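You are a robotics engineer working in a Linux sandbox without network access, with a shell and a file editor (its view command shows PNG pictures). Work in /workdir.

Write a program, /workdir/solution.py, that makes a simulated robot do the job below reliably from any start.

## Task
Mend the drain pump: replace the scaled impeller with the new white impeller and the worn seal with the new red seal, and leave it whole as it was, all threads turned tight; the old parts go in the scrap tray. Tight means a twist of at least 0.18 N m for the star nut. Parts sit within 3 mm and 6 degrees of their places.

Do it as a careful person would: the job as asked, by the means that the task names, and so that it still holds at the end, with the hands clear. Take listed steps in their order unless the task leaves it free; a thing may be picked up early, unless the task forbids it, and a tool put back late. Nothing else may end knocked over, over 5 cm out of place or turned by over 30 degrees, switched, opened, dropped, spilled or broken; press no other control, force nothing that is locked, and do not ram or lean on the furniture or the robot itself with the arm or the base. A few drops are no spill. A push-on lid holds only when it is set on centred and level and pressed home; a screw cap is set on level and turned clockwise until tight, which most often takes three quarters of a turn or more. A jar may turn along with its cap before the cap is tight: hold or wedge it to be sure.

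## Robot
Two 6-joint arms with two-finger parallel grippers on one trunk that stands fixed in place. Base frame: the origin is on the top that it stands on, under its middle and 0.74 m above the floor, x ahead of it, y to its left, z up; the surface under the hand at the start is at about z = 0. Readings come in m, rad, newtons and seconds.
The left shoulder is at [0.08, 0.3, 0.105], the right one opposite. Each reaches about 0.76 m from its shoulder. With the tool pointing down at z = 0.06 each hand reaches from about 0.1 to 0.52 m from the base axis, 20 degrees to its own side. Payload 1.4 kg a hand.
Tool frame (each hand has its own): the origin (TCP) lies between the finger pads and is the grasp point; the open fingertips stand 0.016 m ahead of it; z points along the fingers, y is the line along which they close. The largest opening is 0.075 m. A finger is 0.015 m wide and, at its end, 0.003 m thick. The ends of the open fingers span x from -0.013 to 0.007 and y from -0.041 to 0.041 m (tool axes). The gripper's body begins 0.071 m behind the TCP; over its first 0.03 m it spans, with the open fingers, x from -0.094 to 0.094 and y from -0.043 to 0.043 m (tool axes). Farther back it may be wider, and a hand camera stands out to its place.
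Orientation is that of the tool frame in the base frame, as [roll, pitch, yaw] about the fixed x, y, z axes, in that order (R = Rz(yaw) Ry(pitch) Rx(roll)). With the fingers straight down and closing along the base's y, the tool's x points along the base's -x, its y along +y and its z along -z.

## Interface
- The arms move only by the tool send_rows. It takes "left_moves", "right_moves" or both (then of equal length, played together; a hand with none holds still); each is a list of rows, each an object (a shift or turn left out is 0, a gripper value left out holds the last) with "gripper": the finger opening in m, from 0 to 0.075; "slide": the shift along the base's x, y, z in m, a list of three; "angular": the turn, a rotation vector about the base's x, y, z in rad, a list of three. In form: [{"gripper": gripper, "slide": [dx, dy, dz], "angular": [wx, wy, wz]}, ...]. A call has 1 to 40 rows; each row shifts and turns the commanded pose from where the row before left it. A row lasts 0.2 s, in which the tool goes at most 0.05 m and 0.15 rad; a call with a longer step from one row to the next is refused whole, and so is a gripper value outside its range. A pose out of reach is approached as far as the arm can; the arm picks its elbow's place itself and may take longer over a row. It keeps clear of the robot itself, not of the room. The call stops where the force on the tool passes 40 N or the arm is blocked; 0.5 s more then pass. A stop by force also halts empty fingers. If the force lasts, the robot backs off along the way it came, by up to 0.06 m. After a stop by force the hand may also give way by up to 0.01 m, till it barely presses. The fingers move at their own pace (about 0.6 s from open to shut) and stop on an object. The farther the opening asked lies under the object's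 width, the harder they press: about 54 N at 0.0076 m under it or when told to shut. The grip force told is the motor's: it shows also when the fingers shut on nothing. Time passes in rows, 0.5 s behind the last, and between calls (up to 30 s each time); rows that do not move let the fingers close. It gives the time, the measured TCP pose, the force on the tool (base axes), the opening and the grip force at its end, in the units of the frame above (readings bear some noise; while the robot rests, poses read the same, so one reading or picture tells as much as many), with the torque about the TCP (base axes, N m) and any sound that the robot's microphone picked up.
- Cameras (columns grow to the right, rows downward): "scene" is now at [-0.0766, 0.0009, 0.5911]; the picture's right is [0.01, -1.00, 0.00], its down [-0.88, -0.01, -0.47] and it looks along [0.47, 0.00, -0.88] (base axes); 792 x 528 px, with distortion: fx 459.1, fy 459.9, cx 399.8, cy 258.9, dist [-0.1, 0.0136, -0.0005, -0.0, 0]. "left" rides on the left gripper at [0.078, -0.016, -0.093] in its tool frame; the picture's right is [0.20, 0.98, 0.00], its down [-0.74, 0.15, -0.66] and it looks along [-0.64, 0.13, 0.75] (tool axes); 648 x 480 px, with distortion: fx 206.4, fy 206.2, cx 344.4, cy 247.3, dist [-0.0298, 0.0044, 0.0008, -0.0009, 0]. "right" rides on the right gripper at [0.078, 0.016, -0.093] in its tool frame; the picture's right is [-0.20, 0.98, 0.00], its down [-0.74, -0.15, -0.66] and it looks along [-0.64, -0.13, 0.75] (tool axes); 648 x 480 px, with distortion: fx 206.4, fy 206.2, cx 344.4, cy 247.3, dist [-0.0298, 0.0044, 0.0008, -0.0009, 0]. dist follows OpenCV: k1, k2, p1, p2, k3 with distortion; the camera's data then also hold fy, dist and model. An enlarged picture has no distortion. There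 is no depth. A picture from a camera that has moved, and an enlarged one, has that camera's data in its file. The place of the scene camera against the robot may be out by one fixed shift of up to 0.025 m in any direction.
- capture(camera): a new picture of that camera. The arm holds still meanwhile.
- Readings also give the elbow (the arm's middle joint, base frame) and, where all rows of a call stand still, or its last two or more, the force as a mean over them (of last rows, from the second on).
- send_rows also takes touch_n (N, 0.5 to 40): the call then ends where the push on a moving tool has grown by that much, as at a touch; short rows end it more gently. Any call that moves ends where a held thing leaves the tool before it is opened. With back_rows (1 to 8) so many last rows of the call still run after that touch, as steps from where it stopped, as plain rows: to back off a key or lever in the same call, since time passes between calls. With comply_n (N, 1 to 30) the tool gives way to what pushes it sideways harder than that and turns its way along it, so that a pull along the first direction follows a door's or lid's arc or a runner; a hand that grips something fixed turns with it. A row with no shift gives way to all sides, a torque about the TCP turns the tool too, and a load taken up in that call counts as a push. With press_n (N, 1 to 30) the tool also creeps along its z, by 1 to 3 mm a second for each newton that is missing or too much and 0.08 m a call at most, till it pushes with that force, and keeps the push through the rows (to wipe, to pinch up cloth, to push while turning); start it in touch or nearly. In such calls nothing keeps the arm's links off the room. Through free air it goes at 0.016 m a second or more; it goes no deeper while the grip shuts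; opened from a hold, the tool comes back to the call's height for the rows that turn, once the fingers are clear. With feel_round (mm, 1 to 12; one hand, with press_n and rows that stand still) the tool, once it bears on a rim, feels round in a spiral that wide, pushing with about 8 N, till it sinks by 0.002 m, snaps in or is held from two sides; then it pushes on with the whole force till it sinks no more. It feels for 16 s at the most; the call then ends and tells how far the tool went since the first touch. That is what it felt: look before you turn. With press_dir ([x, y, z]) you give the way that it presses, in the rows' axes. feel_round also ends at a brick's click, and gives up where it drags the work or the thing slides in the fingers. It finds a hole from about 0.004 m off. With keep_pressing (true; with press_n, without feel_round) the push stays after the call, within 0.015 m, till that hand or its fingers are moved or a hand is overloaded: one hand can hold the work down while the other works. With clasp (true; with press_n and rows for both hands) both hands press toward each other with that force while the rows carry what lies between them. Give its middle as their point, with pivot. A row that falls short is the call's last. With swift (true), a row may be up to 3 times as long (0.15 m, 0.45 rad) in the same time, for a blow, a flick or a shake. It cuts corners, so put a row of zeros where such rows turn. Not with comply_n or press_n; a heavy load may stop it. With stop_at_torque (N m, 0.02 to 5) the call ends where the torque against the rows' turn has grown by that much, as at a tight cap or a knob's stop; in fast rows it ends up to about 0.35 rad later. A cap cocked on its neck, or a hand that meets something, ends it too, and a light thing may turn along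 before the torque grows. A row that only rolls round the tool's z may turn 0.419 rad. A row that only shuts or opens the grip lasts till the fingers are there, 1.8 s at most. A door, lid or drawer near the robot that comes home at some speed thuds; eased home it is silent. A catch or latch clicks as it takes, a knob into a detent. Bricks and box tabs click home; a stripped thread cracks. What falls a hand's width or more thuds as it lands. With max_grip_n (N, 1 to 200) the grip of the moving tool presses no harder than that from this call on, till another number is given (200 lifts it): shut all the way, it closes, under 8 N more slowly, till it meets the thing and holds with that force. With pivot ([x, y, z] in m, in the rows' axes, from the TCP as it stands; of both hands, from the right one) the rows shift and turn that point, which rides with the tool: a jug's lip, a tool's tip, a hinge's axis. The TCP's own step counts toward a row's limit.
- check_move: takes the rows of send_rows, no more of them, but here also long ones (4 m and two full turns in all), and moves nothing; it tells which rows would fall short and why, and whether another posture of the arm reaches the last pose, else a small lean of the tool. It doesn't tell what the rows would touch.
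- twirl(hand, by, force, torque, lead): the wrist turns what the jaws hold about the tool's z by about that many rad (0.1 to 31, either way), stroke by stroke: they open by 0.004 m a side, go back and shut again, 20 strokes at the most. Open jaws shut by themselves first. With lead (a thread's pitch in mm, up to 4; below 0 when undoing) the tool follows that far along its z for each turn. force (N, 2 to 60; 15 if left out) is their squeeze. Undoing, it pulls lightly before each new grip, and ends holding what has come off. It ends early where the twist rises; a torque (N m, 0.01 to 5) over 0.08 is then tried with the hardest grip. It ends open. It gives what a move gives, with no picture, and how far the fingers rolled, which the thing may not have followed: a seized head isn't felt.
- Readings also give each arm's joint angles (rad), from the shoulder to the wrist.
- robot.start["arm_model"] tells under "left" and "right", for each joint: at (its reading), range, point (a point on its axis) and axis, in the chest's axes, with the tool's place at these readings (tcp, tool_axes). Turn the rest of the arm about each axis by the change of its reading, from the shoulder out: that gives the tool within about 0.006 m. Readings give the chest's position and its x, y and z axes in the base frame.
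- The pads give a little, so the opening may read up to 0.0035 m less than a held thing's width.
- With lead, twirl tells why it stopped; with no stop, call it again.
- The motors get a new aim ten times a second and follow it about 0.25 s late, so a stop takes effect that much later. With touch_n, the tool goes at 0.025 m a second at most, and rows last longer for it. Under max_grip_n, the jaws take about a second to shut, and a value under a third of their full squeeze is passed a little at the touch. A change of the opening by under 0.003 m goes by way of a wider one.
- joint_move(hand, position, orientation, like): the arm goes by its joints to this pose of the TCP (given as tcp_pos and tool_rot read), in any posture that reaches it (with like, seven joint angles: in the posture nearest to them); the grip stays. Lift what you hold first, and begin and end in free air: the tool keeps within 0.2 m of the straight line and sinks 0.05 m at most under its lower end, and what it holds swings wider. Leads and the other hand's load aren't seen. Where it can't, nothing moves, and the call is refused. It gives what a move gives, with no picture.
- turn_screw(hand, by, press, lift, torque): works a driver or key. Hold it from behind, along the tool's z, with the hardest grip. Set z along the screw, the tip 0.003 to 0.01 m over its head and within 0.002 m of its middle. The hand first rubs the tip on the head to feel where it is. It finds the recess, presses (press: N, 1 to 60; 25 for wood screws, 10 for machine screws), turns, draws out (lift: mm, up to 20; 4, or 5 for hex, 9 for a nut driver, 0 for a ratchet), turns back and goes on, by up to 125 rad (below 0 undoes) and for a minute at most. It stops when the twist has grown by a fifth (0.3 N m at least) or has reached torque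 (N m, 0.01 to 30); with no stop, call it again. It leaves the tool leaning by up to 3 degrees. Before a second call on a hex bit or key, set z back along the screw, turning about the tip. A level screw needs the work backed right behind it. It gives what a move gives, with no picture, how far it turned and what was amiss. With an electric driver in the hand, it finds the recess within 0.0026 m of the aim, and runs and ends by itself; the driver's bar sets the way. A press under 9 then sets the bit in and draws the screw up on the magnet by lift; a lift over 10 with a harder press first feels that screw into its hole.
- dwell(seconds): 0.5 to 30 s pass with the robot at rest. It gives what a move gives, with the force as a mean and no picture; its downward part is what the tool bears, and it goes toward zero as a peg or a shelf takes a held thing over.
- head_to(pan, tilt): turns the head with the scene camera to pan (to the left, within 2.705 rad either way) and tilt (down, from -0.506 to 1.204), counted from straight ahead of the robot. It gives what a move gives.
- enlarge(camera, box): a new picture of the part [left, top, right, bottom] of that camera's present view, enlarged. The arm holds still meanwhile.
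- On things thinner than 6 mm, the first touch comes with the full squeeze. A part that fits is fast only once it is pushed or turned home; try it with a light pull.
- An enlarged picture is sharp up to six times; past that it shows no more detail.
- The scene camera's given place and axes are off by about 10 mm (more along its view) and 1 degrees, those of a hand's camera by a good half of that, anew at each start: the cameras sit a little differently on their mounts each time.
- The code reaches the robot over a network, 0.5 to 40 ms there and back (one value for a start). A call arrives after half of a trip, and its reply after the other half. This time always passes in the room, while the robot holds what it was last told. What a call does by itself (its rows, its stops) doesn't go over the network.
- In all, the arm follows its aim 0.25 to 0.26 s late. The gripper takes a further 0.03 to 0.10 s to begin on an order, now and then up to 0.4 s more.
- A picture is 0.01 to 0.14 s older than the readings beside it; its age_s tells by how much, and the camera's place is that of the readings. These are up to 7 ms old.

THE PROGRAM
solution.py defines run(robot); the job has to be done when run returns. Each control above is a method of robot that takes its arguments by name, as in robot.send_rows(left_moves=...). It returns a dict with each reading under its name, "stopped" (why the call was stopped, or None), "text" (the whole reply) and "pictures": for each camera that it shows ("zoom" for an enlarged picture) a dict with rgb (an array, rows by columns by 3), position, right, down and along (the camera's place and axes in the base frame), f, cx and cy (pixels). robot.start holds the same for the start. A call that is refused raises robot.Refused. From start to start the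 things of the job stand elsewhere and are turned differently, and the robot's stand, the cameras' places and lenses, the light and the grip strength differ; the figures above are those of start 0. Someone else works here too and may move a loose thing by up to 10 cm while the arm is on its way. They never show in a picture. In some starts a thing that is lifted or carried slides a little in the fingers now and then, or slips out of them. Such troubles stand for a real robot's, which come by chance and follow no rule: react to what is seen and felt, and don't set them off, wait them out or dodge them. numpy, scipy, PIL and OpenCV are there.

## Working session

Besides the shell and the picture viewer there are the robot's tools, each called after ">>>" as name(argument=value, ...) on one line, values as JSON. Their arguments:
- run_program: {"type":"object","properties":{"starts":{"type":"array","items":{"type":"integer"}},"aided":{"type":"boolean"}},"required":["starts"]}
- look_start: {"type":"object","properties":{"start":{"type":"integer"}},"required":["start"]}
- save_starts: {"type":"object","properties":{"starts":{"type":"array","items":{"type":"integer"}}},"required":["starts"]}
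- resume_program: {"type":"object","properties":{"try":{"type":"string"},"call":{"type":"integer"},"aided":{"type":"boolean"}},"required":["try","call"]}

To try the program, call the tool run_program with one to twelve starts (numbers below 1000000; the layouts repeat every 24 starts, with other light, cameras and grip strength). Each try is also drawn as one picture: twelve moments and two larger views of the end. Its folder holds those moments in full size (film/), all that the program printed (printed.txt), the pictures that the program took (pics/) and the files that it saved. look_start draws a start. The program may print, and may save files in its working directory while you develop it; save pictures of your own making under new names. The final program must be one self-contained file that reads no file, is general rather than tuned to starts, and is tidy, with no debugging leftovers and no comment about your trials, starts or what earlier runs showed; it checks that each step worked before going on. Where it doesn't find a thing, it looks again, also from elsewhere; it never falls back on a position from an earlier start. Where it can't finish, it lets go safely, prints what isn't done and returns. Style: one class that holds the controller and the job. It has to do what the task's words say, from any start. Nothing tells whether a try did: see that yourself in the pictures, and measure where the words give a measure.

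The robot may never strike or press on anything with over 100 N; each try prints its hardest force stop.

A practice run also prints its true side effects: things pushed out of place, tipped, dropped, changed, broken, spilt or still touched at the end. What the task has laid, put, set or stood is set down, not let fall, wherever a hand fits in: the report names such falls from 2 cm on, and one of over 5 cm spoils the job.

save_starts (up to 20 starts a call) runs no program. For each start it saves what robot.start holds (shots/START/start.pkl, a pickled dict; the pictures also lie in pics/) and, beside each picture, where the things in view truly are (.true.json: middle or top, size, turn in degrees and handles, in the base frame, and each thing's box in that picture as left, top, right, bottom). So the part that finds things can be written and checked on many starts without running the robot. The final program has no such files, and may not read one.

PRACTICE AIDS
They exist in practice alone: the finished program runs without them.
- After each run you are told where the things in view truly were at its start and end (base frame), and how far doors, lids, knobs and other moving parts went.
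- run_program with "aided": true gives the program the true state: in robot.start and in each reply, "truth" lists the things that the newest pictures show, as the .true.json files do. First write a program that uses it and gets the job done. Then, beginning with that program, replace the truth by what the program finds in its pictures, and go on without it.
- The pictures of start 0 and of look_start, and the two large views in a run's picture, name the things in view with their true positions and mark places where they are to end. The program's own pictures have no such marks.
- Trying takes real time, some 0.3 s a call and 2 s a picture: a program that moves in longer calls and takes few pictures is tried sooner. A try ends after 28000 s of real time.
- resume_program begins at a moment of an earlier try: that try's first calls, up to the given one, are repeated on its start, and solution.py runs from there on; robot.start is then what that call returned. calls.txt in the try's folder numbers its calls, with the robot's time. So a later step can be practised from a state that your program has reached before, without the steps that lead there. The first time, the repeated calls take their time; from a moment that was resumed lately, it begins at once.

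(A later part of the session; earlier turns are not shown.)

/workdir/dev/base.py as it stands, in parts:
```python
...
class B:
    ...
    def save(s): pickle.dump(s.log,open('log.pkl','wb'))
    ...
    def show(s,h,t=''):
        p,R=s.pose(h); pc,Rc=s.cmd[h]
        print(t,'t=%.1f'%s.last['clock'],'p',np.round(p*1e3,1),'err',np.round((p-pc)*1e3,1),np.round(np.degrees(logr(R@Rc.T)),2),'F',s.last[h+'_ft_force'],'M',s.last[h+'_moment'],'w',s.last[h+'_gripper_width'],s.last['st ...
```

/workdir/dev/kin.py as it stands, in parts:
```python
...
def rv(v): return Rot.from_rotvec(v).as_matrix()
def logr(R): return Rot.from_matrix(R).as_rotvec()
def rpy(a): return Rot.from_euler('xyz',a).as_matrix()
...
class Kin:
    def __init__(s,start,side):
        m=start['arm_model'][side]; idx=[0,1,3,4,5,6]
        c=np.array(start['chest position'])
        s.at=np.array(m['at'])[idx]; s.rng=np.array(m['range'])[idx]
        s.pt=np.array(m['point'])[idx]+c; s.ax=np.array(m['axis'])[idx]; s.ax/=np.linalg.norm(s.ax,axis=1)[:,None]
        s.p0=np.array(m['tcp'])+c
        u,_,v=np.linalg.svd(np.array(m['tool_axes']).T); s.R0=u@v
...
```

View /workdir/v/a.png

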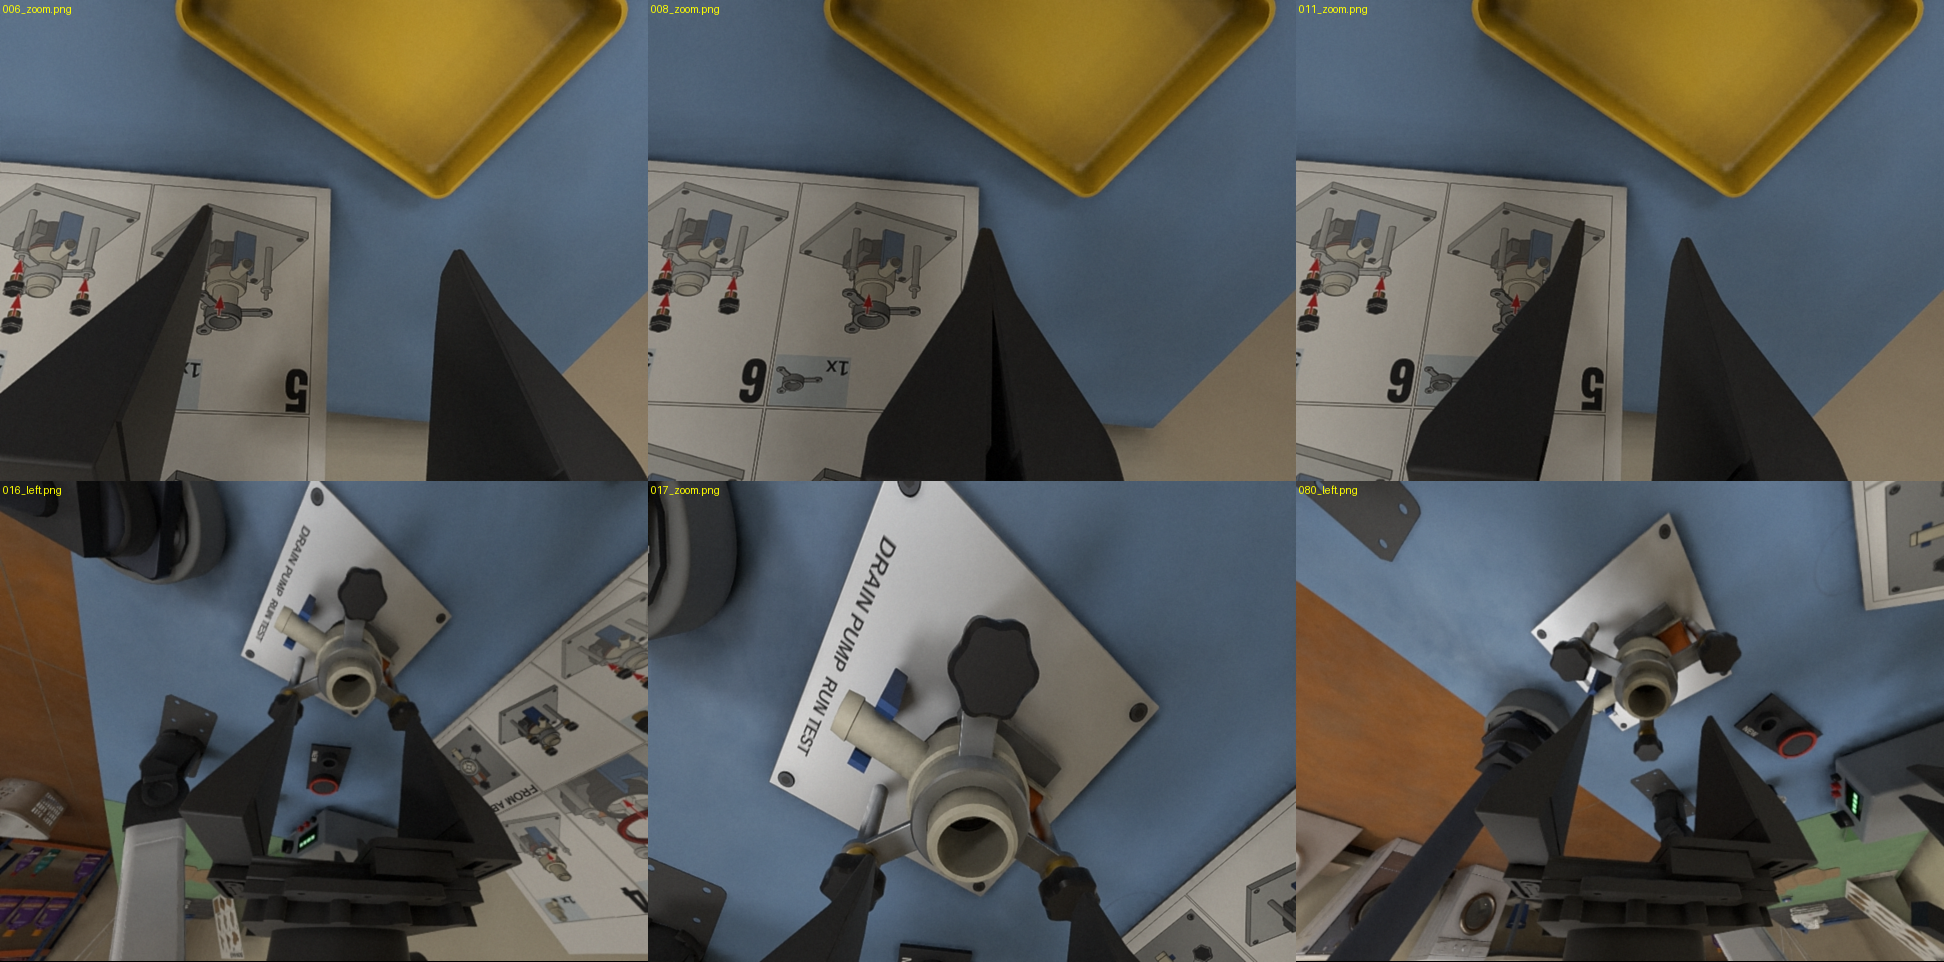

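```bash
cd /workdir; cat > dev/vis.py <<'EOF'
import cv2
def T_(R=None,p=(0,0,0)):
    T=np.eye(4); T[:3,3]=p
    if R is not None: T[:3,:3]=R
    return T
def inv(T): return T_(T[:3,:3].T,-T[:3,:3].T@T[:3,3])
def app(T,P): return np.asarray(P)@T[:3,:3].T+T[:3,3]
def ortho(R):
    u,_,v=np.linalg.svd(R); return u@v
def mkview(pic):
    rgb=pic['rgb'].astype(np.float32)
    return dict(rgb=rgb,img=np.sqrt(rgb+4)*16,f=float(pic['f']),c=np.array([pic['cx'],pic['cy']],float),
        T=T_(ortho(np.column_stack([pic['right'],pic['down'],pic['along']])),pic['position']),cache={})
def proj(v,Pc): return Pc[...,:2]/np.maximum(Pc[...,2:],1e-3)*v['f']+v['c']
def grads(v,s):
    if s not in v['cache']:
        g=cv2.GaussianBlur(v['img'],(0,0),s)
        v['cache'][s]=(cv2.Sobel(g,cv2.CV_32F,1,0)/8,cv2.Sobel(g,cv2.CV_32F,0,1)/8)
    return v['cache'][s]
def samp(im,uv):
    sh=uv.shape[:-1]; m=uv.reshape(sh[0],-1,2).astype(np.float32)
    return cv2.remap(im,m[...,0],m[...,1],cv2.INTER_LINEAR,borderMode=cv2.BORDER_CONSTANT).reshape(*sh,-1)
def edge_points(edges,eye):
    """edges in mm; eye in m (part frame)"""
    P=[];D=[];I=[]
    e=eye*1e3
    for i,(kind,n,*a) in enumerate(edges):
        if kind=='circle':
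            x,y,z,r=a; t=(np.arange(n)+.5)*2*np.pi/n; c,s=np.cos(t),np.sin(t)
            p=np.c_[x+r*c,y+r*s,z+0*t]; d=np.c_[-s,c,0*t]
        elif kind=='line':
            p0,p1=np.array(a[0],float),np.array(a[1],float); t=(np.arange(n)+.5)[:,None]/n
            p=p0+t*(p1-p0); d=np.tile((p1-p0)/np.linalg.norm(p1-p0),(n,1))
        elif kind=='limb':
            x,y,z0,z1,r=a; dx,dy=e[0]-x,e[1]-y
            t=np.arctan2(dy,dx)+np.repeat([1,-1],n)*np.arccos(min(1,r/np.hypot(dx,dy)))
            p=np.c_[x+r*np.cos(t),y+r*np.sin(t),np.tile(z0+(np.arange(n)+.5)/n*(z1-z0),2)]; d=np.c_[0*t,0*t,np.repeat([1,-1],n)]
        elif kind=='loop':
            p=np.array(a[0],float); d=np.roll(p,-1,0)-np.roll(p,1,0); d/=np.linalg.norm(d,axis=1)[:,None]
        P.append(p);D.append(d);I.append(np.full(len(p),i))
    return np.vstack(P)*1e-3,np.vstack(D),np.concatenate(I)
def slab(o,d,lo,hi):
    d=np.where(np.abs(d)<1e-9,1e-9,d); a,b=(lo-o)/d,(hi-o)/d
    return np.minimum(a,b),np.maximum(a,b)
def disc(o,d,r):
    a=(d*d).sum(1)+1e-12; b=(o*d).sum(1); q=b*b-a*((o*o).sum(1)-r*r); s=np.sqrt(np.maximum(q,0))
    return np.where(q>0,(-b-s)/a,9e9),np.where(q>0,(-b+s)/a,9e9)
def hidden(P,eye,solids,skin=.25):
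    o=P*1e3; d=eye*1e3-o; out=np.zeros(len(P),bool)
    for kind,*a in solids:
        if kind=='tube':
            x,y,z0,z1,ri,ro=a
            t0,t1=slab(o[:,2],d[:,2],z0+skin,z1-skin); c0,c1=disc(o[:,:2]-(x,y),d[:,:2],ro-skin)
            t0=np.maximum(np.maximum(t0,c0),0); t1=np.minimum(np.minimum(t1,c1),1); hit=t1>t0
            if ri>0:
                i0,i1=disc(o[:,:2]-(x,y),d[:,:2],ri+skin); hit&=(t0<i0)|(t1>i1)
        elif kind=='box':
            lo,hi,yaw=a; R=rv([0,0,yaw]); t0,t1=slab(o@R,d@R,np.array(lo)+skin,np.array(hi)-skin)
            hit=np.minimum(t1.min(1),1)>np.maximum(t0.max(1),0)
        elif kind=='hull':
            eq=a[0]; den=d@eq[:,:3].T; num=-(o@eq[:,:3].T+eq[:,3]+skin); t=num/np.where(np.abs(den)<1e-9,1e-9,den)
            hit=np.minimum(np.where(den>=0,t,9).min(1),1)>np.maximum(np.where(den<0,t,-9).max(1),0)
        out|=hit
    return out
def visible(v,model,M,others=()):
    """M: part->camera. others: (solids, to-camera pose)"""
    eye=inv(M)[:3,3]; P,D,I=edge_points(model['edges'],eye)
    Pc=app(M,P); uv=proj(v,Pc); h,w=v['img'].shape[:2]
    ok=(Pc[:,2]>.02)&(uv[:,0]>3)&(uv[:,0]<w-4)&(uv[:,1]>3)&(uv[:,1]<h-4)&~hidden(P,eye,model['solids'])
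    for solids,N in others:
        Ni=inv(N); ok&=~hidden(app(Ni,Pc),Ni[:3,3],solids,-.7)
    return P,D,I,ok
def normals(v,M,P,D):
    uv=proj(v,app(M,P)); t=proj(v,app(M,P+D*1e-4))-uv; t/=np.linalg.norm(t,axis=1)[:,None]+1e-12
    return uv,np.c_[-t[:,1],t[:,0]]
def strength(v,uv,n,s):
    gx,gy=grads(v,s); gx,gy=samp(gx,uv),samp(gy,uv); nx,ny=n[:,0].reshape(-1,*[1]*(uv.ndim-1)),n[:,1].reshape(-1,*[1]*(uv.ndim-1))
    a=np.linalg.norm(gx*nx+gy*ny,axis=-1); b=np.linalg.norm(gy*nx-gx*ny,axis=-1)
    return a,b
def seek(v,uv,n,reach,s=1.0,floor=1.5):
    k=np.arange(-np.ceil(reach)-1,np.ceil(reach)+1.1,.5)
    a,b=strength(v,uv[:,None]+k[None,:,None]*n[:,None],n,s)
    m=a[:,1:-1]; pk=(m>=a[:,:-2])&(m>a[:,2:])&(m>floor/s)&(m>2*b[:,1:-1])
    sc=np.where(pk,np.sqrt(m)*np.exp(-(k[1:-1]/reach)**2*1.5),0); j=sc.argmax(1)+1; r=np.arange(len(j))
    y0,y1,y2=a[r,j-1],a[r,j],a[r,j+1]
    off=k[j]+.25*(y0-y2)/np.minimum(y0-2*y1+y2,-1e-6)
    found=sc.max(1)>0
    return np.where(found,off,0),np.where(found,y1*s/(y1*s+4),0)
def twist(x): return T_(rv(x[3:]),x[:3])
def refine(v,model,M,others=(),sig=(.02,.02,.02,.1,.1,.1),reaches=(6,4,3,2,2),M0=None):
    M0=M if M0 is None else M0; W0=np.diag(1/np.array(sig)**2)
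    for reach in reaches:
        P,D,I,ok=visible(v,model,M,others); P,D=P[ok],D[ok]
        if len(P)<8: return M,0,None
        uv,n=normals(v,M,P,D); off,w=seek(v,uv,n,reach,1.0 if reach<5 else 1.5); q=uv+n*off[:,None]
        for _ in range(3):
            Pc=app(M,P); r=((q-proj(v,Pc))*n).sum(1)
            g=v['f']/Pc[:,2:]*np.c_[n,-(n*Pc[:,:2]).sum(1)/Pc[:,2]]@M[:3,:3]
            J=np.c_[g,np.cross(P,g)]; ww=w/(1+(r/(.3*reach))**2)**2
            E=inv(M0)@M; x0=np.r_[E[:3,3],logr(E[:3,:3])]
            H=J.T@(J*ww[:,None])
            M=M@twist(np.linalg.solve(H+W0,J.T@(ww*r)-W0@x0))
    return M,float(np.mean((w>0)&(np.abs(r)<1.2))),H
def slide(v,model,M,others=(),span=40,rolls=(0,),scales=(1,),step=2,s=2.):
    P,D,I,ok=visible(v,model,M,others); P,D=P[ok],D[ok]
    if len(P)>300:
        j=np.linspace(0,len(P)-1,300).astype(int);P,D=P[j],D[j]
    c=app(M,P).mean(0); u=c/np.linalg.norm(c)
    k=np.arange(-span,span+.1,step); G=np.stack(np.meshgrid(k,k),-1).reshape(-1,2); best=(-1,)
    for a in rolls:
      for sc in scales:
        M1=T_(None,c*(sc-1))@T_(rv(u*a))@M; uv,n=normals(v,M1,P,D)
        e,b=strength(v,uv[:,None]+G[None],n,s); e=np.maximum(e-1.5*b,0); S=(e/(e+2)).mean(0); j=S.argmax()
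        if S[j]>best[0]: best=(S[j],M1,G[j])
    S,M1,g=best
    u2=np.r_[(proj(v,c)+g-v['c'])/v['f'],1]; u2/=np.linalg.norm(u2)
    return T_(rv(np.cross(u,u2)))@M1,S
EOF
cat > dev/util.py <<'EOF'
import json,glob,pickle,os
import numpy as np
from PIL import Image
exec(open('/workdir/dev/kin.py').read()); exec(open('/workdir/dev/vis.py').read())
np.set_printoptions(suppress=True,precision=2,linewidth=170)
def loadpic(f):
    p=json.load(open(f[:-4]+'.json')); p['rgb']=np.array(Image.open(f).convert('RGB')); return p
def loadrun(d,tag=None):
    L=pickle.load(open(d+'/log.pkl','rb')); fs=[f for f in sorted(glob.glob(d+'/pics/*.png')) if not os.path.basename(f).startswith('000')]
    Lp=[l for l in L if l['pics']]
    out=[]
    for l,f in zip(Lp,fs):
        if tag is None or l['tag']==tag:
            l['file']=f; out.append(l)
    return out
def draw(v,items,sc=1,gain=1):
    im=cv2.resize(np.clip(v['rgb']*gain,0,255).astype(np.uint8),None,fx=sc,fy=sc,interpolation=cv2.INTER_CUBIC)
    for it in items:
        model,M=it[:2]; others=it[2] if len(it)>2 else ()
        P,D,I,ok=visible(v,model,M,others)
        if not ok.any(): continue
        uv,n=normals(v,M,P[ok],D[ok]); off,w=seek(v,uv,n,2)
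        for p,o,ww in zip(uv,off,w):
            cv2.circle(im,tuple(np.round(((p+.5)*sc-.5)*16).astype(int)),14,(0,255,0) if ww>0 and abs(o)<1.2 else (255,0,0),-1,cv2.LINE_AA,4)
    return im
def sheet(ims,cols,out):
    h=max(i.shape[0] for i in ims);w=max(i.shape[1] for i in ims)
    W=np.zeros((h*((len(ims)+cols-1)//cols),w*cols,3),np.uint8)
    for k,i in enumerate(ims): W[k//cols*h:k//cols*h+i.shape[0],k%cols*w:k%cols*w+i.shape[1]]=i
    Image.fromarray(W).save(out)
def toolT(l,h):
    s=l['state']; return T_(rpy(s[h+'_tool_rot']),s[h+'_tcp_pos'])
EOF
cat > dev/m1.py <<'EOF'
exec(open('/workdir/dev/util.py').read())
from scipy.spatial import ConvexHull
ST=[(58*np.cos(a),58*np.sin(a)) for a in np.radians([0,120,240])]
G0=dict(x0=-90,x1=80,y1=85,zp=10,sx0=-81,sx1=71,sy=76,sr=4.5,sz=11,rp=4,nro=18,nri=14,nz=122,cro=24,cz=106,nutr=12,nuta=1,nutz=118)
def pump(g):
    E=[]
    c=[(g['x0'],-g['y1']),(g['x1'],-g['y1']),(g['x1'],g['y1']),(g['x0'],g['y1'])]
    for i in range(4): E.append(('line',40,(*c[i],g['zp']),(*c[(i+1)%4],g['zp'])))
    for x in (g['sx0'],g['sx1']):
        for y in (-g['sy'],g['sy']): E.append(('circle',16,x,y,g['sz'],g['sr']))
    t=np.arange(48)*2*np.pi/48
    S=[]
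    for x,y in ST:
        E.append(('limb',14,x,y,12,80,g['rp']))
        r=g['nutr']+g['nuta']*np.cos(6*(t-g.get('nutphi',np.pi/6)))
        E.append(('loop',0,np.c_[x+r*np.cos(t),y+r*np.sin(t),g['nutz']+0*t]))
        S+=[('tube',x,y,0,88,0,g['rp']),('tube',x,y,84,104,0,8),('tube',x,y,104,g['nutz'],0,11)]
    E+=[('circle',48,0,0,g['nz'],g['nro']),('circle',48,0,0,g['nz'],g['nri']),('circle',48,0,0,g['cz'],g['cro'])]
    S+=[('tube',0,0,88,g['nz'],0,g['nro']),('tube',0,0,88,g['cz'],0,g['cro']),('tube',0,0,10,88,0,29),('box',(-65,-9,62),(0,9,82),0),('box',(-52,-16,10),(-44,16,80),0),('box',(-15,-32,10),(50,32,45),0)]
    for a in np.radians([0,120,240]): S.append(('box',(0,-7,88),(58,7,92),a))
    return dict(edges=E,solids=S)
def fingers(w):
    S=[]
    for s in (1,-1):
        P=[(x,s*(w/2+y),z) for x,y,z in [(-10,0,17),(4,0,17),(-10,4,17),(4,4,17),(15,0,-70),(15,30,-70),(-70,0,-70),(-70,30,-70)]]
        S.append(('hull',ConvexHull(P).equations))
    return S
if __name__=='__main__':
    ims=[];out=[]
    for d,y0 in (('runs/005_start0',0),('runs/005_start16',.05),('runs/005_start2',.15),('runs/005_start1',-.15)):
        for l in loadrun(d,'pump'):
            v=mkview(loadpic(l['file'])); h=l['k']['camera']; Tp=T_(None,(.185,y0,0))
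            M=inv(v['T'])@Tp; oth=[(fingers(75),inv(v['T'])@toolT(l,h))]; m=pump(G0)
            M1,S=slide(v,m,M,oth,span=42,step=3,s=2.5,rolls=(-.06,-.02,.02,.06),scales=(.96,1,1.04))
            M2,q,H=refine(v,m,M1,oth,reaches=(8,8,6,4,3,3))
            Tc=Tp@inv(M2); Tt=Tc@inv(v['T'])@toolT(l,h); Tr=toolT(l,h)
            print(l['file'][9:],h,'%.2f %.2f'%(S,q),(Tt[:3,3]-Tr[:3,3])*1e3,np.degrees(logr(Tt[:3,:3]@Tr[:3,:3].T)))
            ims.append(draw(v,[(m,M2,oth)])); out.append((l,h,y0,M2,q))
    pickle.dump(out,open('/tmp/fit1.pkl','wb'))
    sheet([ims[i] for i in (0,2,4,8,10,11)],3,'v/a.png')
EOF
time python3 dev/m1.py | head -48
```

```text
start0/pics/015_zoom.png left 0.51 0.68 [-4.49 -2.77 -2.06] [ 1.38 -1.95  1.19]
start0/pics/017_zoom.png left 0.47 0.46 [-4.81 -2.68  0.36] [ 0.17 -0.46  1.02]
start0/pics/019_zoom.png left 0.50 0.46 [-3.69 -2.67 -2.09] [ 1.07 -0.51  0.19]
start0/pics/021_zoom.png left 0.45 0.44 [ 0.57 -3.49 -2.13] [-0.16 -0.83  0.7 ]
start0/pics/024_zoom.png left 0.56 0.50 [ 6.44 -2.81 -2.34] [-0.46 -0.85  1.13]
start0/pics/026_zoom.png left 0.52 0.64 [ 8.04 -4.3  -3.16] [ 0.89 -2.06  1.17]
start0/pics/028_zoom.png left 0.45 0.38 [ 0.46 -5.4   0.66] [ 0.49 -0.26 -0.87]
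start0/pics/031_zoom.png left 0.51 0.39 [-5.15  3.74  1.18] [1.65 0.3  0.74]
start0/pics/033_zoom.png left 0.58 0.61 [-3.61  6.33 -2.7 ] [ 1.11 -1.98  0.99]
start0/pics/035_zoom.png left 0.63 0.65 [ 1.28  8.08 -1.32] [ 1.04 -2.44  1.28]
start0/pics/038_zoom.png left 0.52 0.54 [-4.89 -5.18 -2.3 ] [ 1.51 -0.85  0.95]
start0/pics/040_zoom.png left 0.53 0.64 [-5.76 -1.9   0.  ] [ 1.31 -2.01  1.25]
start0/pics/042_zoom.png left 0.50 0.47 [-0.08 -4.85 -3.13] [ 0.92 -0.29  0.45]
start0/pics/044_zoom.png left 0.50 0.42 [-3.1  -1.25 -1.38] [0.42 0.21 0.35]
start0/pics/047_zoom.png left 0.53 0.71 [-4.87 -3.54 -1.07] [ 1.18 -1.77  0.97]
start0/pics/063_zoom.png right 0.55 0.57 [-4.1   3.91  8.83] [ 1.92 -0.78  1.95]
start0/pics/065_zoom.png right 0.57 0.60 [-3.68  7.33  8.44] [ 1.07 -0.58  2.2 ]
start0/pics/068_zoom.png right 0.56 0.60 [-3.78  5.44  8.81] [ 0.65 -0.74  2.36]
start0/pics/070_zoom.png right 0.51 0.48 [-4.3   2.31 10.96] [ 3.85 -0.68  1.28]
start0/pics/072_zoom.png right 0.51 0.63 [-5.28  3.62  9.89] [ 0.14 -0.71  2.15]
start0/pics/074_zoom.png right 0.56 0.65 [-4.61  4.41 10.34] [0.08 0.25 2.14]
start0/pics/077_zoom.png right 0.52 0.49 [-5.12  4.75  8.58] [ 1.84 -0.48  2.64]
start0/pics/079_zoom.png right 0.62 0.63 [-3.41  5.89  9.78] [ 0.47 -1.14  2.43]
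start0/pics/081_zoom.png right 0.56 0.67 [-3.12  2.66 10.37] [ 0.74 -1.48  2.36]
start0/pics/084_zoom.png right 0.60 0.69 [-3.36  3.65 10.66] [ 0.8  -1.54  2.32]
start0/pics/086_zoom.png right 0.55 0.54 [-4.14  3.9   8.63] [ 0.19 -1.06  2.49]
start0/pics/088_zoom.png right 0.57 0.69 [-5.37  2.56 11.97] [ 0.23 -1.32  2.24]
start0/pics/091_zoom.png right 0.56 0.57 [-1.01  4.02  8.6 ] [ 1.4  -1.39  2.39]
start0/pics/093_zoom.png right 0.60 0.54 [-8.48  4.76  9.53] [ 0.9  -0.47  2.15]
start0/pics/095_zoom.png right 0.56 0.55 [-3.73  3.71  8.95] [ 2.27 -0.95  2.16]
start16/pics/015_zoom.png left 0.58 0.68 [ 3.8  -2.69 -1.27] [ 0.93 -0.11 -0.35]
start16/pics/017_zoom.png left 0.58 0.66 [ 3.58 -3.13 -2.11] [ 0.56 -0.52 -0.17]
start16/pics/019_zoom.png left 0.55 0.59 [ 2.86 -3.17 -2.38] [ 0.92 -0.14 -0.33]
start16/pics/021_zoom.png left 0.55 0.61 [ 4.46 -1.09 -1.97] [ 0.55 -0.13 -0.59]
start16/pics/024_zoom.png left 0.62 0.63 [ 5.18  2.63 -2.18] [-0.04 -0.17 -0.45]
start16/pics/026_zoom.png left 0.61 0.70 [ 4.12  3.81 -2.82] [-0.09 -0.33 -0.47]
start16/pics/028_zoom.png left 0.54 0.61 [ 4.76 -1.4  -1.35] [ 0.64 -0.06 -0.38]
start16/pics/031_zoom.png left 0.63 0.61 [ 0.6  -3.48 -2.54] [ 1.2  -0.51 -0.38]
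start16/pics/033_zoom.png left 0.57 0.62 [-2.48 -1.55 -2.22] [ 0.83 -0.68 -0.44]
start16/pics/035_zoom.png left 0.62 0.67 [-1.59  1.2  -2.39] [ 0.67 -0.83 -0.09]
start16/pics/038_zoom.png left 0.60 0.55 [ 1.71 -3.02 -1.31] [ 1.03 -0.19 -0.55]
start16/pics/040_zoom.png left 0.61 0.72 [ 2.8  -2.32  0.35] [ 1.09 -0.28 -0.24]
start16/pics/042_zoom.png left 0.56 0.57 [ 3.03 -3.16 -1.32] [ 0.91 -0.03 -0.06]
start16/pics/044_zoom.png left 0.59 0.61 [ 3.39 -3.04 -1.56] [ 0.99 -0.34 -0.53]
start16/pics/047_zoom.png left 0.59 0.69 [ 3.93 -2.92 -0.85] [ 0.92 -0.09 -0.27]
start16/pics/063_zoom.png right 0.55 0.60 [-1.05 12.04 -8.68] [ 0.36 -0.52  2.43]
start16/pics/065_zoom.png right 0.48 0.59 [-1.23 11.86 -8.88] [ 0.32 -0.47  2.47]
start16/pics/068_zoom.png right 0.44 0.34 [-1.14  8.97 -3.14] [3.02 0.33 2.67]
real	0m25.253s
user	0m24.950s
sys	0m2.528s
```

View /workdir/v/a.png

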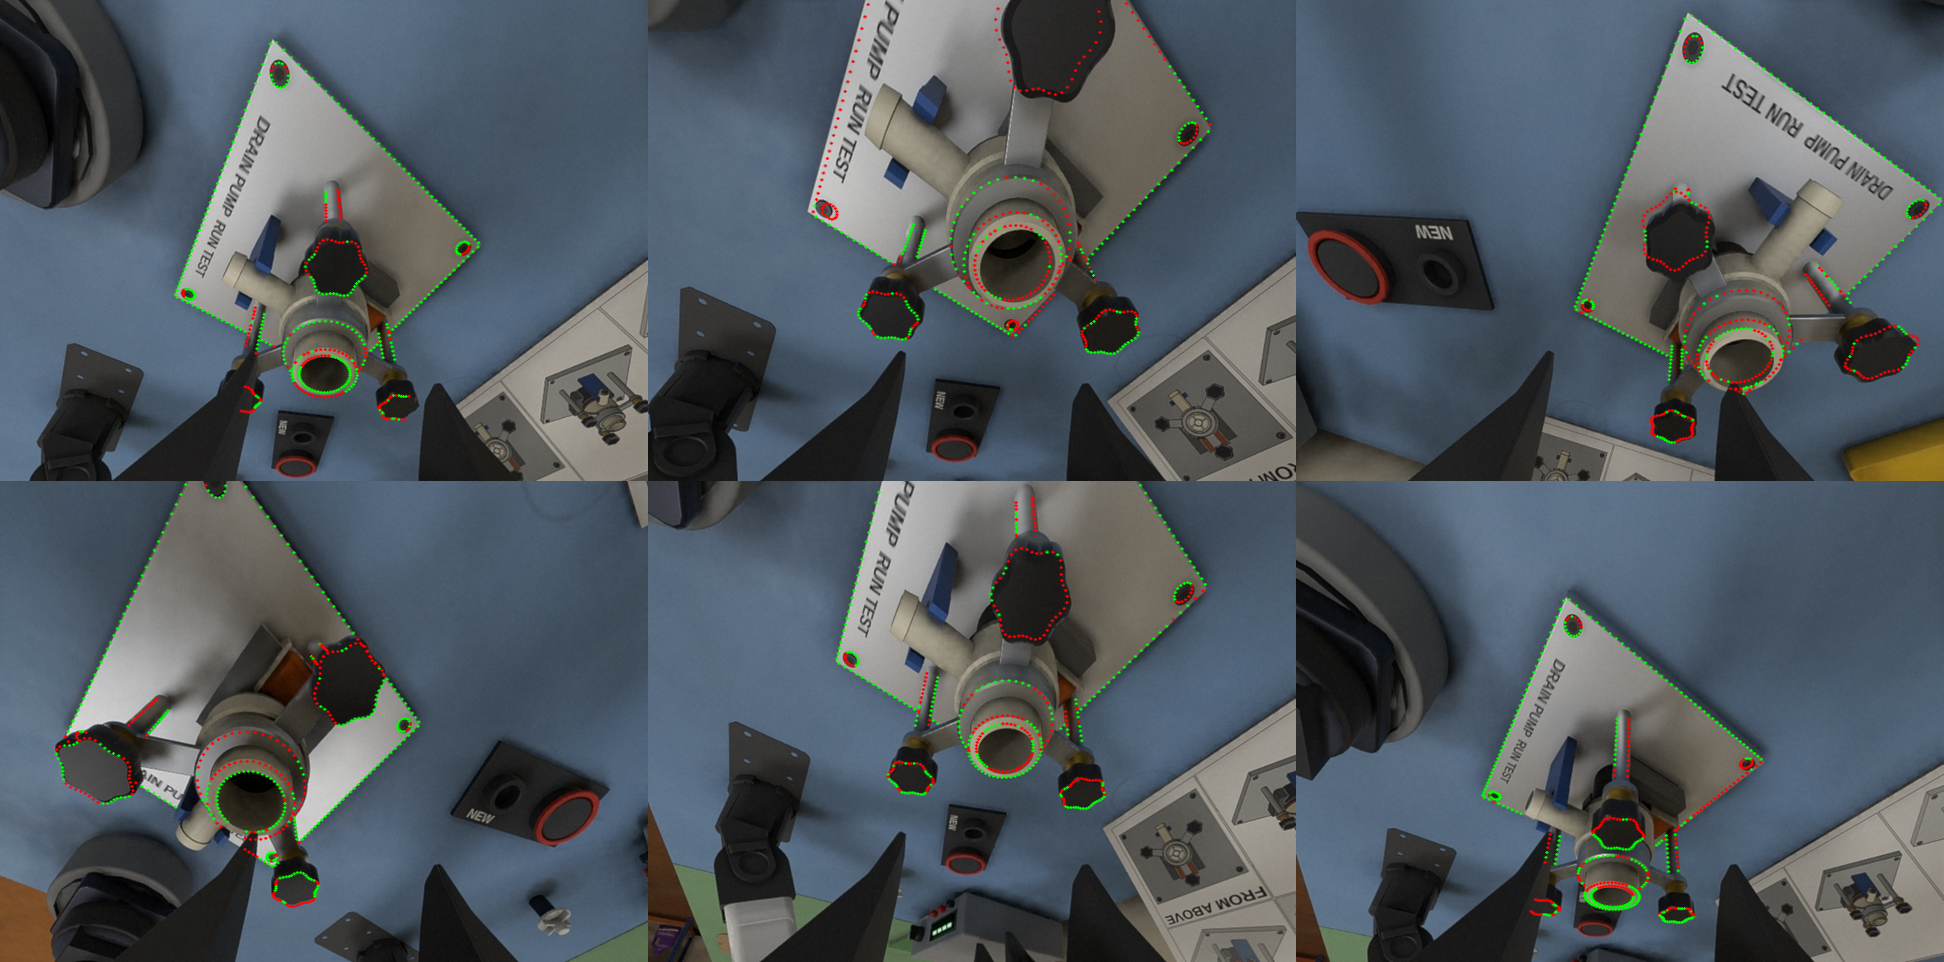

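```bash
cd /workdir; cat >> dev/util.py <<'EOF'
def bundle(obs,fn,g,names,reaches=(4,3,3,2,2),prior=3.0,sig=(.02,.02,.02,.1,.1,.1),verbose=True):
    """obs: list of dict(v,M,others[,fn,sig]); refines g[names] (mm) and the poses"""
    g=dict(g); g0=dict(g); K=len(names)
    for reach in reaches:
        A=np.eye(K)/prior**2; b=-np.array([g[n]-g0[n] for n in names])/prior**2; keep=[]; stat={}
        cache={}
        for o in obs:
            f=o.get('fn',fn)
            if f not in cache: cache[f]=(f(g),[f({**g,n:g[n]+.01}) for n in names])
            m,ms=cache[f]
            v,M=o['v'],o['M']; P,D,I,ok=visible(v,m,M,o['others']); eye=inv(M)[:3,3]
            if ok.sum()<8: keep.append(None); continue
            dP=np.stack([(edge_points(mm['edges'],eye)[0]-P)[ok]/.01 for mm in ms],-1)
            P,D,I=P[ok],D[ok],I[ok]; uv,n=normals(v,M,P,D); off,w=seek(v,uv,n,reach); Pc=app(M,P)
            gg=v['f']/Pc[:,2:]*np.c_[n,-(n*Pc[:,:2]).sum(1)/Pc[:,2]]@M[:3,:3]
            J=np.c_[gg,np.cross(P,gg)]; Jg=np.einsum('ni,nik->nk',gg,dP); ww=w/(1+(off/(.35*reach))**2)**2
            Hpp=J.T@(J*ww[:,None])+np.diag(1/np.array(o.get('sig',sig))**2); Hpg=J.T@(Jg*ww[:,None]); bp=J.T@(ww*off)
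            X=np.linalg.solve(Hpp,np.c_[Hpg,bp])
            A+=Jg.T@(Jg*ww[:,None])-Hpg.T@X[:,:K]; b+=Jg.T@(ww*off)-Hpg.T@X[:,K]; keep.append(X)
            good=(w>0)&(np.abs(off)<1.2); o['q']=good.mean()
            for i in np.unique(I): stat.setdefault((f.__name__,i,m['edges'][i][0]),[]).extend(good[I==i])
        dg=np.linalg.solve(A,b)
        for n,d in zip(names,dg): g[n]+=d
        for o,X in zip(obs,keep):
            if X is not None: o['M']=o['M']@twist(X[:,K]-X[:,:K]@dg)
    if verbose:
        print(', '.join('%s=%.2f'%(n,g[n]) for n in names)); print('q',np.round(np.percentile([o.get('q',0) for o in obs],[0,10,50,90]),2))
        print(' '.join('%s%d:%.2f'%(k[2][:2],k[1],np.mean(x)) for k,x in stat.items()))
    return g
EOF
cat > dev/m2.py <<'EOF'
exec(open('/workdir/dev/m1.py').read().split("if __name__")[0])
out=pickle.load(open('/tmp/fit1.pkl','rb'))
obs=[]
for l,h,y0,M,q in out:
    v=mkview(loadpic(l['file']))
    if q>.6: obs.append(dict(v=v,M=M,others=[(fingers(75),inv(v['T'])@toolT(l,h))],l=l,h=h,y0=y0))
obs=obs[::2]+obs[1::4]
print(len(obs))
g=bundle(obs,pump,G0,[k for k in G0 if k not in('nz',)],reaches=(5,5,4,4,3,3,3,2,2,2))
pickle.dump(g,open('/tmp/g.pkl','wb'))
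sheet([draw(o['v'],[(pump(g),o['M'],o['others'])],2)[200:900,200:1100] for o in (obs[1],obs[12])],2,'v/a.png')
EOF
time python3 dev/m2.py
```

```text
33
x0=-89.06, x1=79.44, y1=84.13, zp=12.41, sx0=-80.55, sx1=70.64, sy=75.56, sr=5.01, sz=13.68, rp=4.76, nro=18.08, nri=13.77, cro=24.42, cz=106.59, nutr=11.90, nuta=1.23, nutz=117.41
q [0.63 0.69 0.73 0.78]
li0:0.97 li1:0.97 li2:0.96 li3:0.94 ci4:0.98 ci5:0.95 ci7:0.93 li8:0.70 lo9:0.49 li10:0.75 lo11:0.47 li12:0.72 lo13:0.46 ci14:0.40 ci15:0.96 ci16:0.76 ci6:0.94
real	0m6.005s
user	0m5.696s
sys	0m0.500s
```

View /workdir/v/a.png

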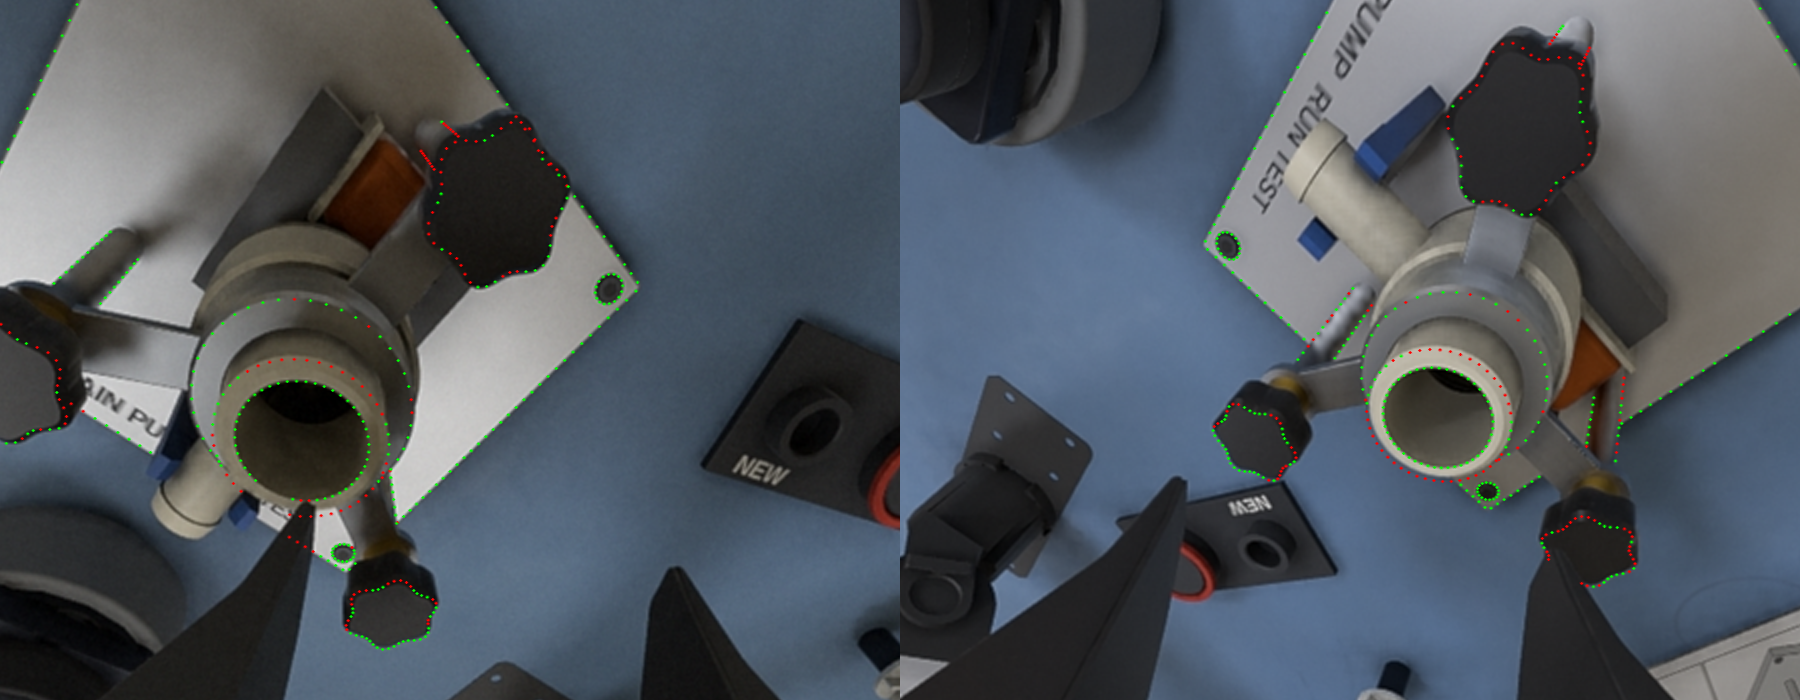

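```bash
cd /workdir; cat > /tmp/t.py <<'EOF'
exec(open('/workdir/dev/util.py').read())
L=loadrun('runs/005_start0','finger')
ims=[]
for l in (L[3],L[1],L[7],L[5]):
    v=mkview(loadpic(l['file'])); im=np.clip(255*(v['rgb']/255)**.55*1.15,0,255).astype(np.uint8).copy()
    for x in range(0,648,50): cv2.line(im,(x,0),(x,6),(255,255,0)); cv2.putText(im,str(x),(x,16),0,.35,(255,255,0))
    for y in range(0,480,50): cv2.line(im,(0,y),(6,y),(255,255,0)); cv2.putText(im,str(y),(8,y+4),0,.35,(255,255,0))
    ims.append(im); print(l['file'],l['state'][l['k']['camera']+'_gripper_width'],v['f'],v['c'])
    X=inv(toolT(l,l['k']['camera']))@v['T']; print(X[:3,3]*1e3,np.round(X[:3,:3].T,4).tolist())
sheet(ims,2,'v/a.png')
EOF
python3 /tmp/t.py
```

```text
runs/005_start0/pics/011_zoom.png 0.0749 347.3 [303.7 135.1]
[ 78.5  -16.8  -94.26] [[0.2024, 0.9793, -0.0013], [-0.7385, 0.1518, -0.6569], [-0.6432, 0.1339, 0.7539]]
runs/005_start0/pics/007_zoom.png 0.025 347.3 [303.7 135.1]
[ 78.43 -16.8  -94.24] [[0.2027, 0.9792, -0.0015], [-0.7391, 0.1519, -0.6563], [-0.6424, 0.1341, 0.7545]]
runs/005_start0/pics/060_zoom.png 0.0749 347.3 [303.7 135.1]
[ 76.94  15.89 -93.08] [[-0.2018, 0.9794, -0.0011], [-0.7393, -0.1531, -0.6557], [-0.6424, -0.1315, 0.755]]
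runs/005_start0/pics/055_zoom.png 0.025 347.3 [303.7 135.1]
[ 77.04  15.89 -93.09] [[-0.2017, 0.9794, -0.0011], [-0.7392, -0.153, -0.6558], [-0.6425, -0.1315, 0.7549]]
```

View /workdir/v/a.png

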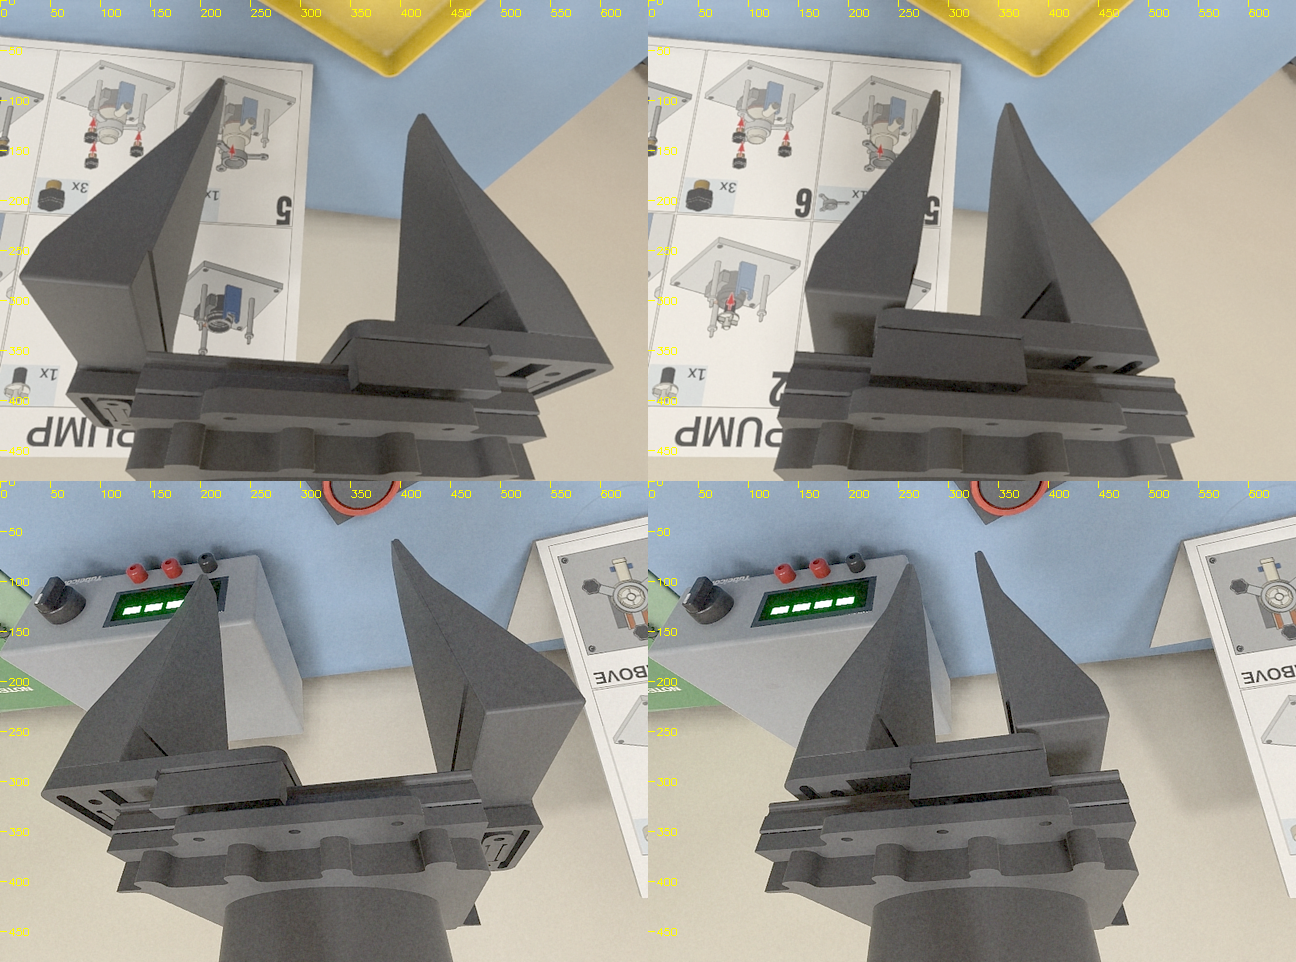

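```bash
cd /workdir; cat > dev/m3.py <<'EOF'
exec(open('/workdir/dev/util.py').read())
MIR=np.diag([1,-1,1,1.]); MC=np.diag([-1,1,1,1.])
def undist(p):
    K=np.array([[p['f'],0,p['cx']],[0,p['fy'],p['cy']],[0,0,1]]); K2=np.array([[347,0,320],[0,347,135],[0,0,1.]])
    m1,m2=cv2.initUndistortRectifyMap(K,np.array(p['dist'],float),None,K2,(648,480),cv2.CV_32FC1)
    return {**p,'rgb':cv2.remap(p['rgb'],m1,m2,cv2.INTER_CUBIC),'f':347,'cx':320,'cy':135}
def canon(p,Tt,h):
    v=mkview(p); M=inv(v['T'])@Tt
    if h=='right':
        p={**p,'rgb':p['rgb'][:,::-1].copy(),'cx':p['rgb'].shape[1]-1-p['cx']}; v=mkview(p); M=MC@M@MIR
    return v,M
cams=[]
for d in sorted(glob.glob('runs/005_*')):
    L=loadrun(d,'finger')
    for h in('left','right'):
        vs=[(*canon(loadpic(l['file']),toolT(l,h),h),l['state'][h+'_gripper_width']*1e3) for l in L if l['k']['camera']==h]
        if vs: cams.append(dict(M0=vs[0][1],M=vs[0][1],vs=[(v,w) for v,_,w in vs],name=d+h))
for s in range(3,24):
    st=pickle.load(open(f'shots/{s}/start.pkl','rb'))
    for h in('left','right'):
        v,M=canon(undist(st['pictures'][h]),T_(rpy(st[h+'_tool_rot']),st[h+'_tcp_pos']),h)
        cams.append(dict(M0=M,M=M,vs=[(v,st[h+'_gripper_width']*1e3)],name=f'{s}{h}'))
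c=[c for c in cams if c['name']=='runs/005_start0left'][0]; v=c['vs'][0][0]; X=inv(c['M0'])
def tri(s,a,b):
    A=np.zeros((3,3));B=np.zeros(3)
    for uv,w in((a,74.9),(b,25)):
        d=X[:3,:3]@np.r_[(np.array(uv)-v['c'])/v['f'],1]; d/=np.linalg.norm(d); o=X[:3,3]*1e3-[0,s*w/2,0]
        Q=np.eye(3)-np.outer(d,d);A+=Q;B+=Q@o
    return np.linalg.solve(A,B)
V=np.array([tri(-1,(219,79),(286,91)),tri(-1,(187,120),(269,135)),tri(-1,(40,240),(169,256)),tri(-1,(21,275),(158,288)),
 tri(-1,(224,80),(291,92)),tri(-1,(135,283),(257,295)),
 tri(1,(425,114),(364,103)),tri(1,(457,173),(389,161)),tri(1,(556,271),(469,260)),tri(1,(612,367),(511,359)),
 tri(1,(418,115),(358,104)),tri(1,(409,130),(353,121)),tri(1,(400,190),(343,180)),tri(1,(397,320),(333,310))])
print(V)
EOF
python3 dev/m3.py
```

```text
[[  5.45   4.18  15.35]
 [  7.39  -0.39 -12.74]
 [  8.07 -18.19 -56.07]
 [  6.14 -18.72 -62.16]
 [  5.69   6.06  14.89]
 [  3.72   1.06 -60.67]
 [  7.1    9.05  13.44]
 [  2.58  15.75 -12.13]
 [  6.97  28.28 -48.84]
 [  4.6   31.1  -69.86]
 [  4.97   7.55  15.18]
 [ -6.35   9.49  19.26]
 [-23.74   8.37   0.84]
 [-49.08   8.04 -40.87]]
```

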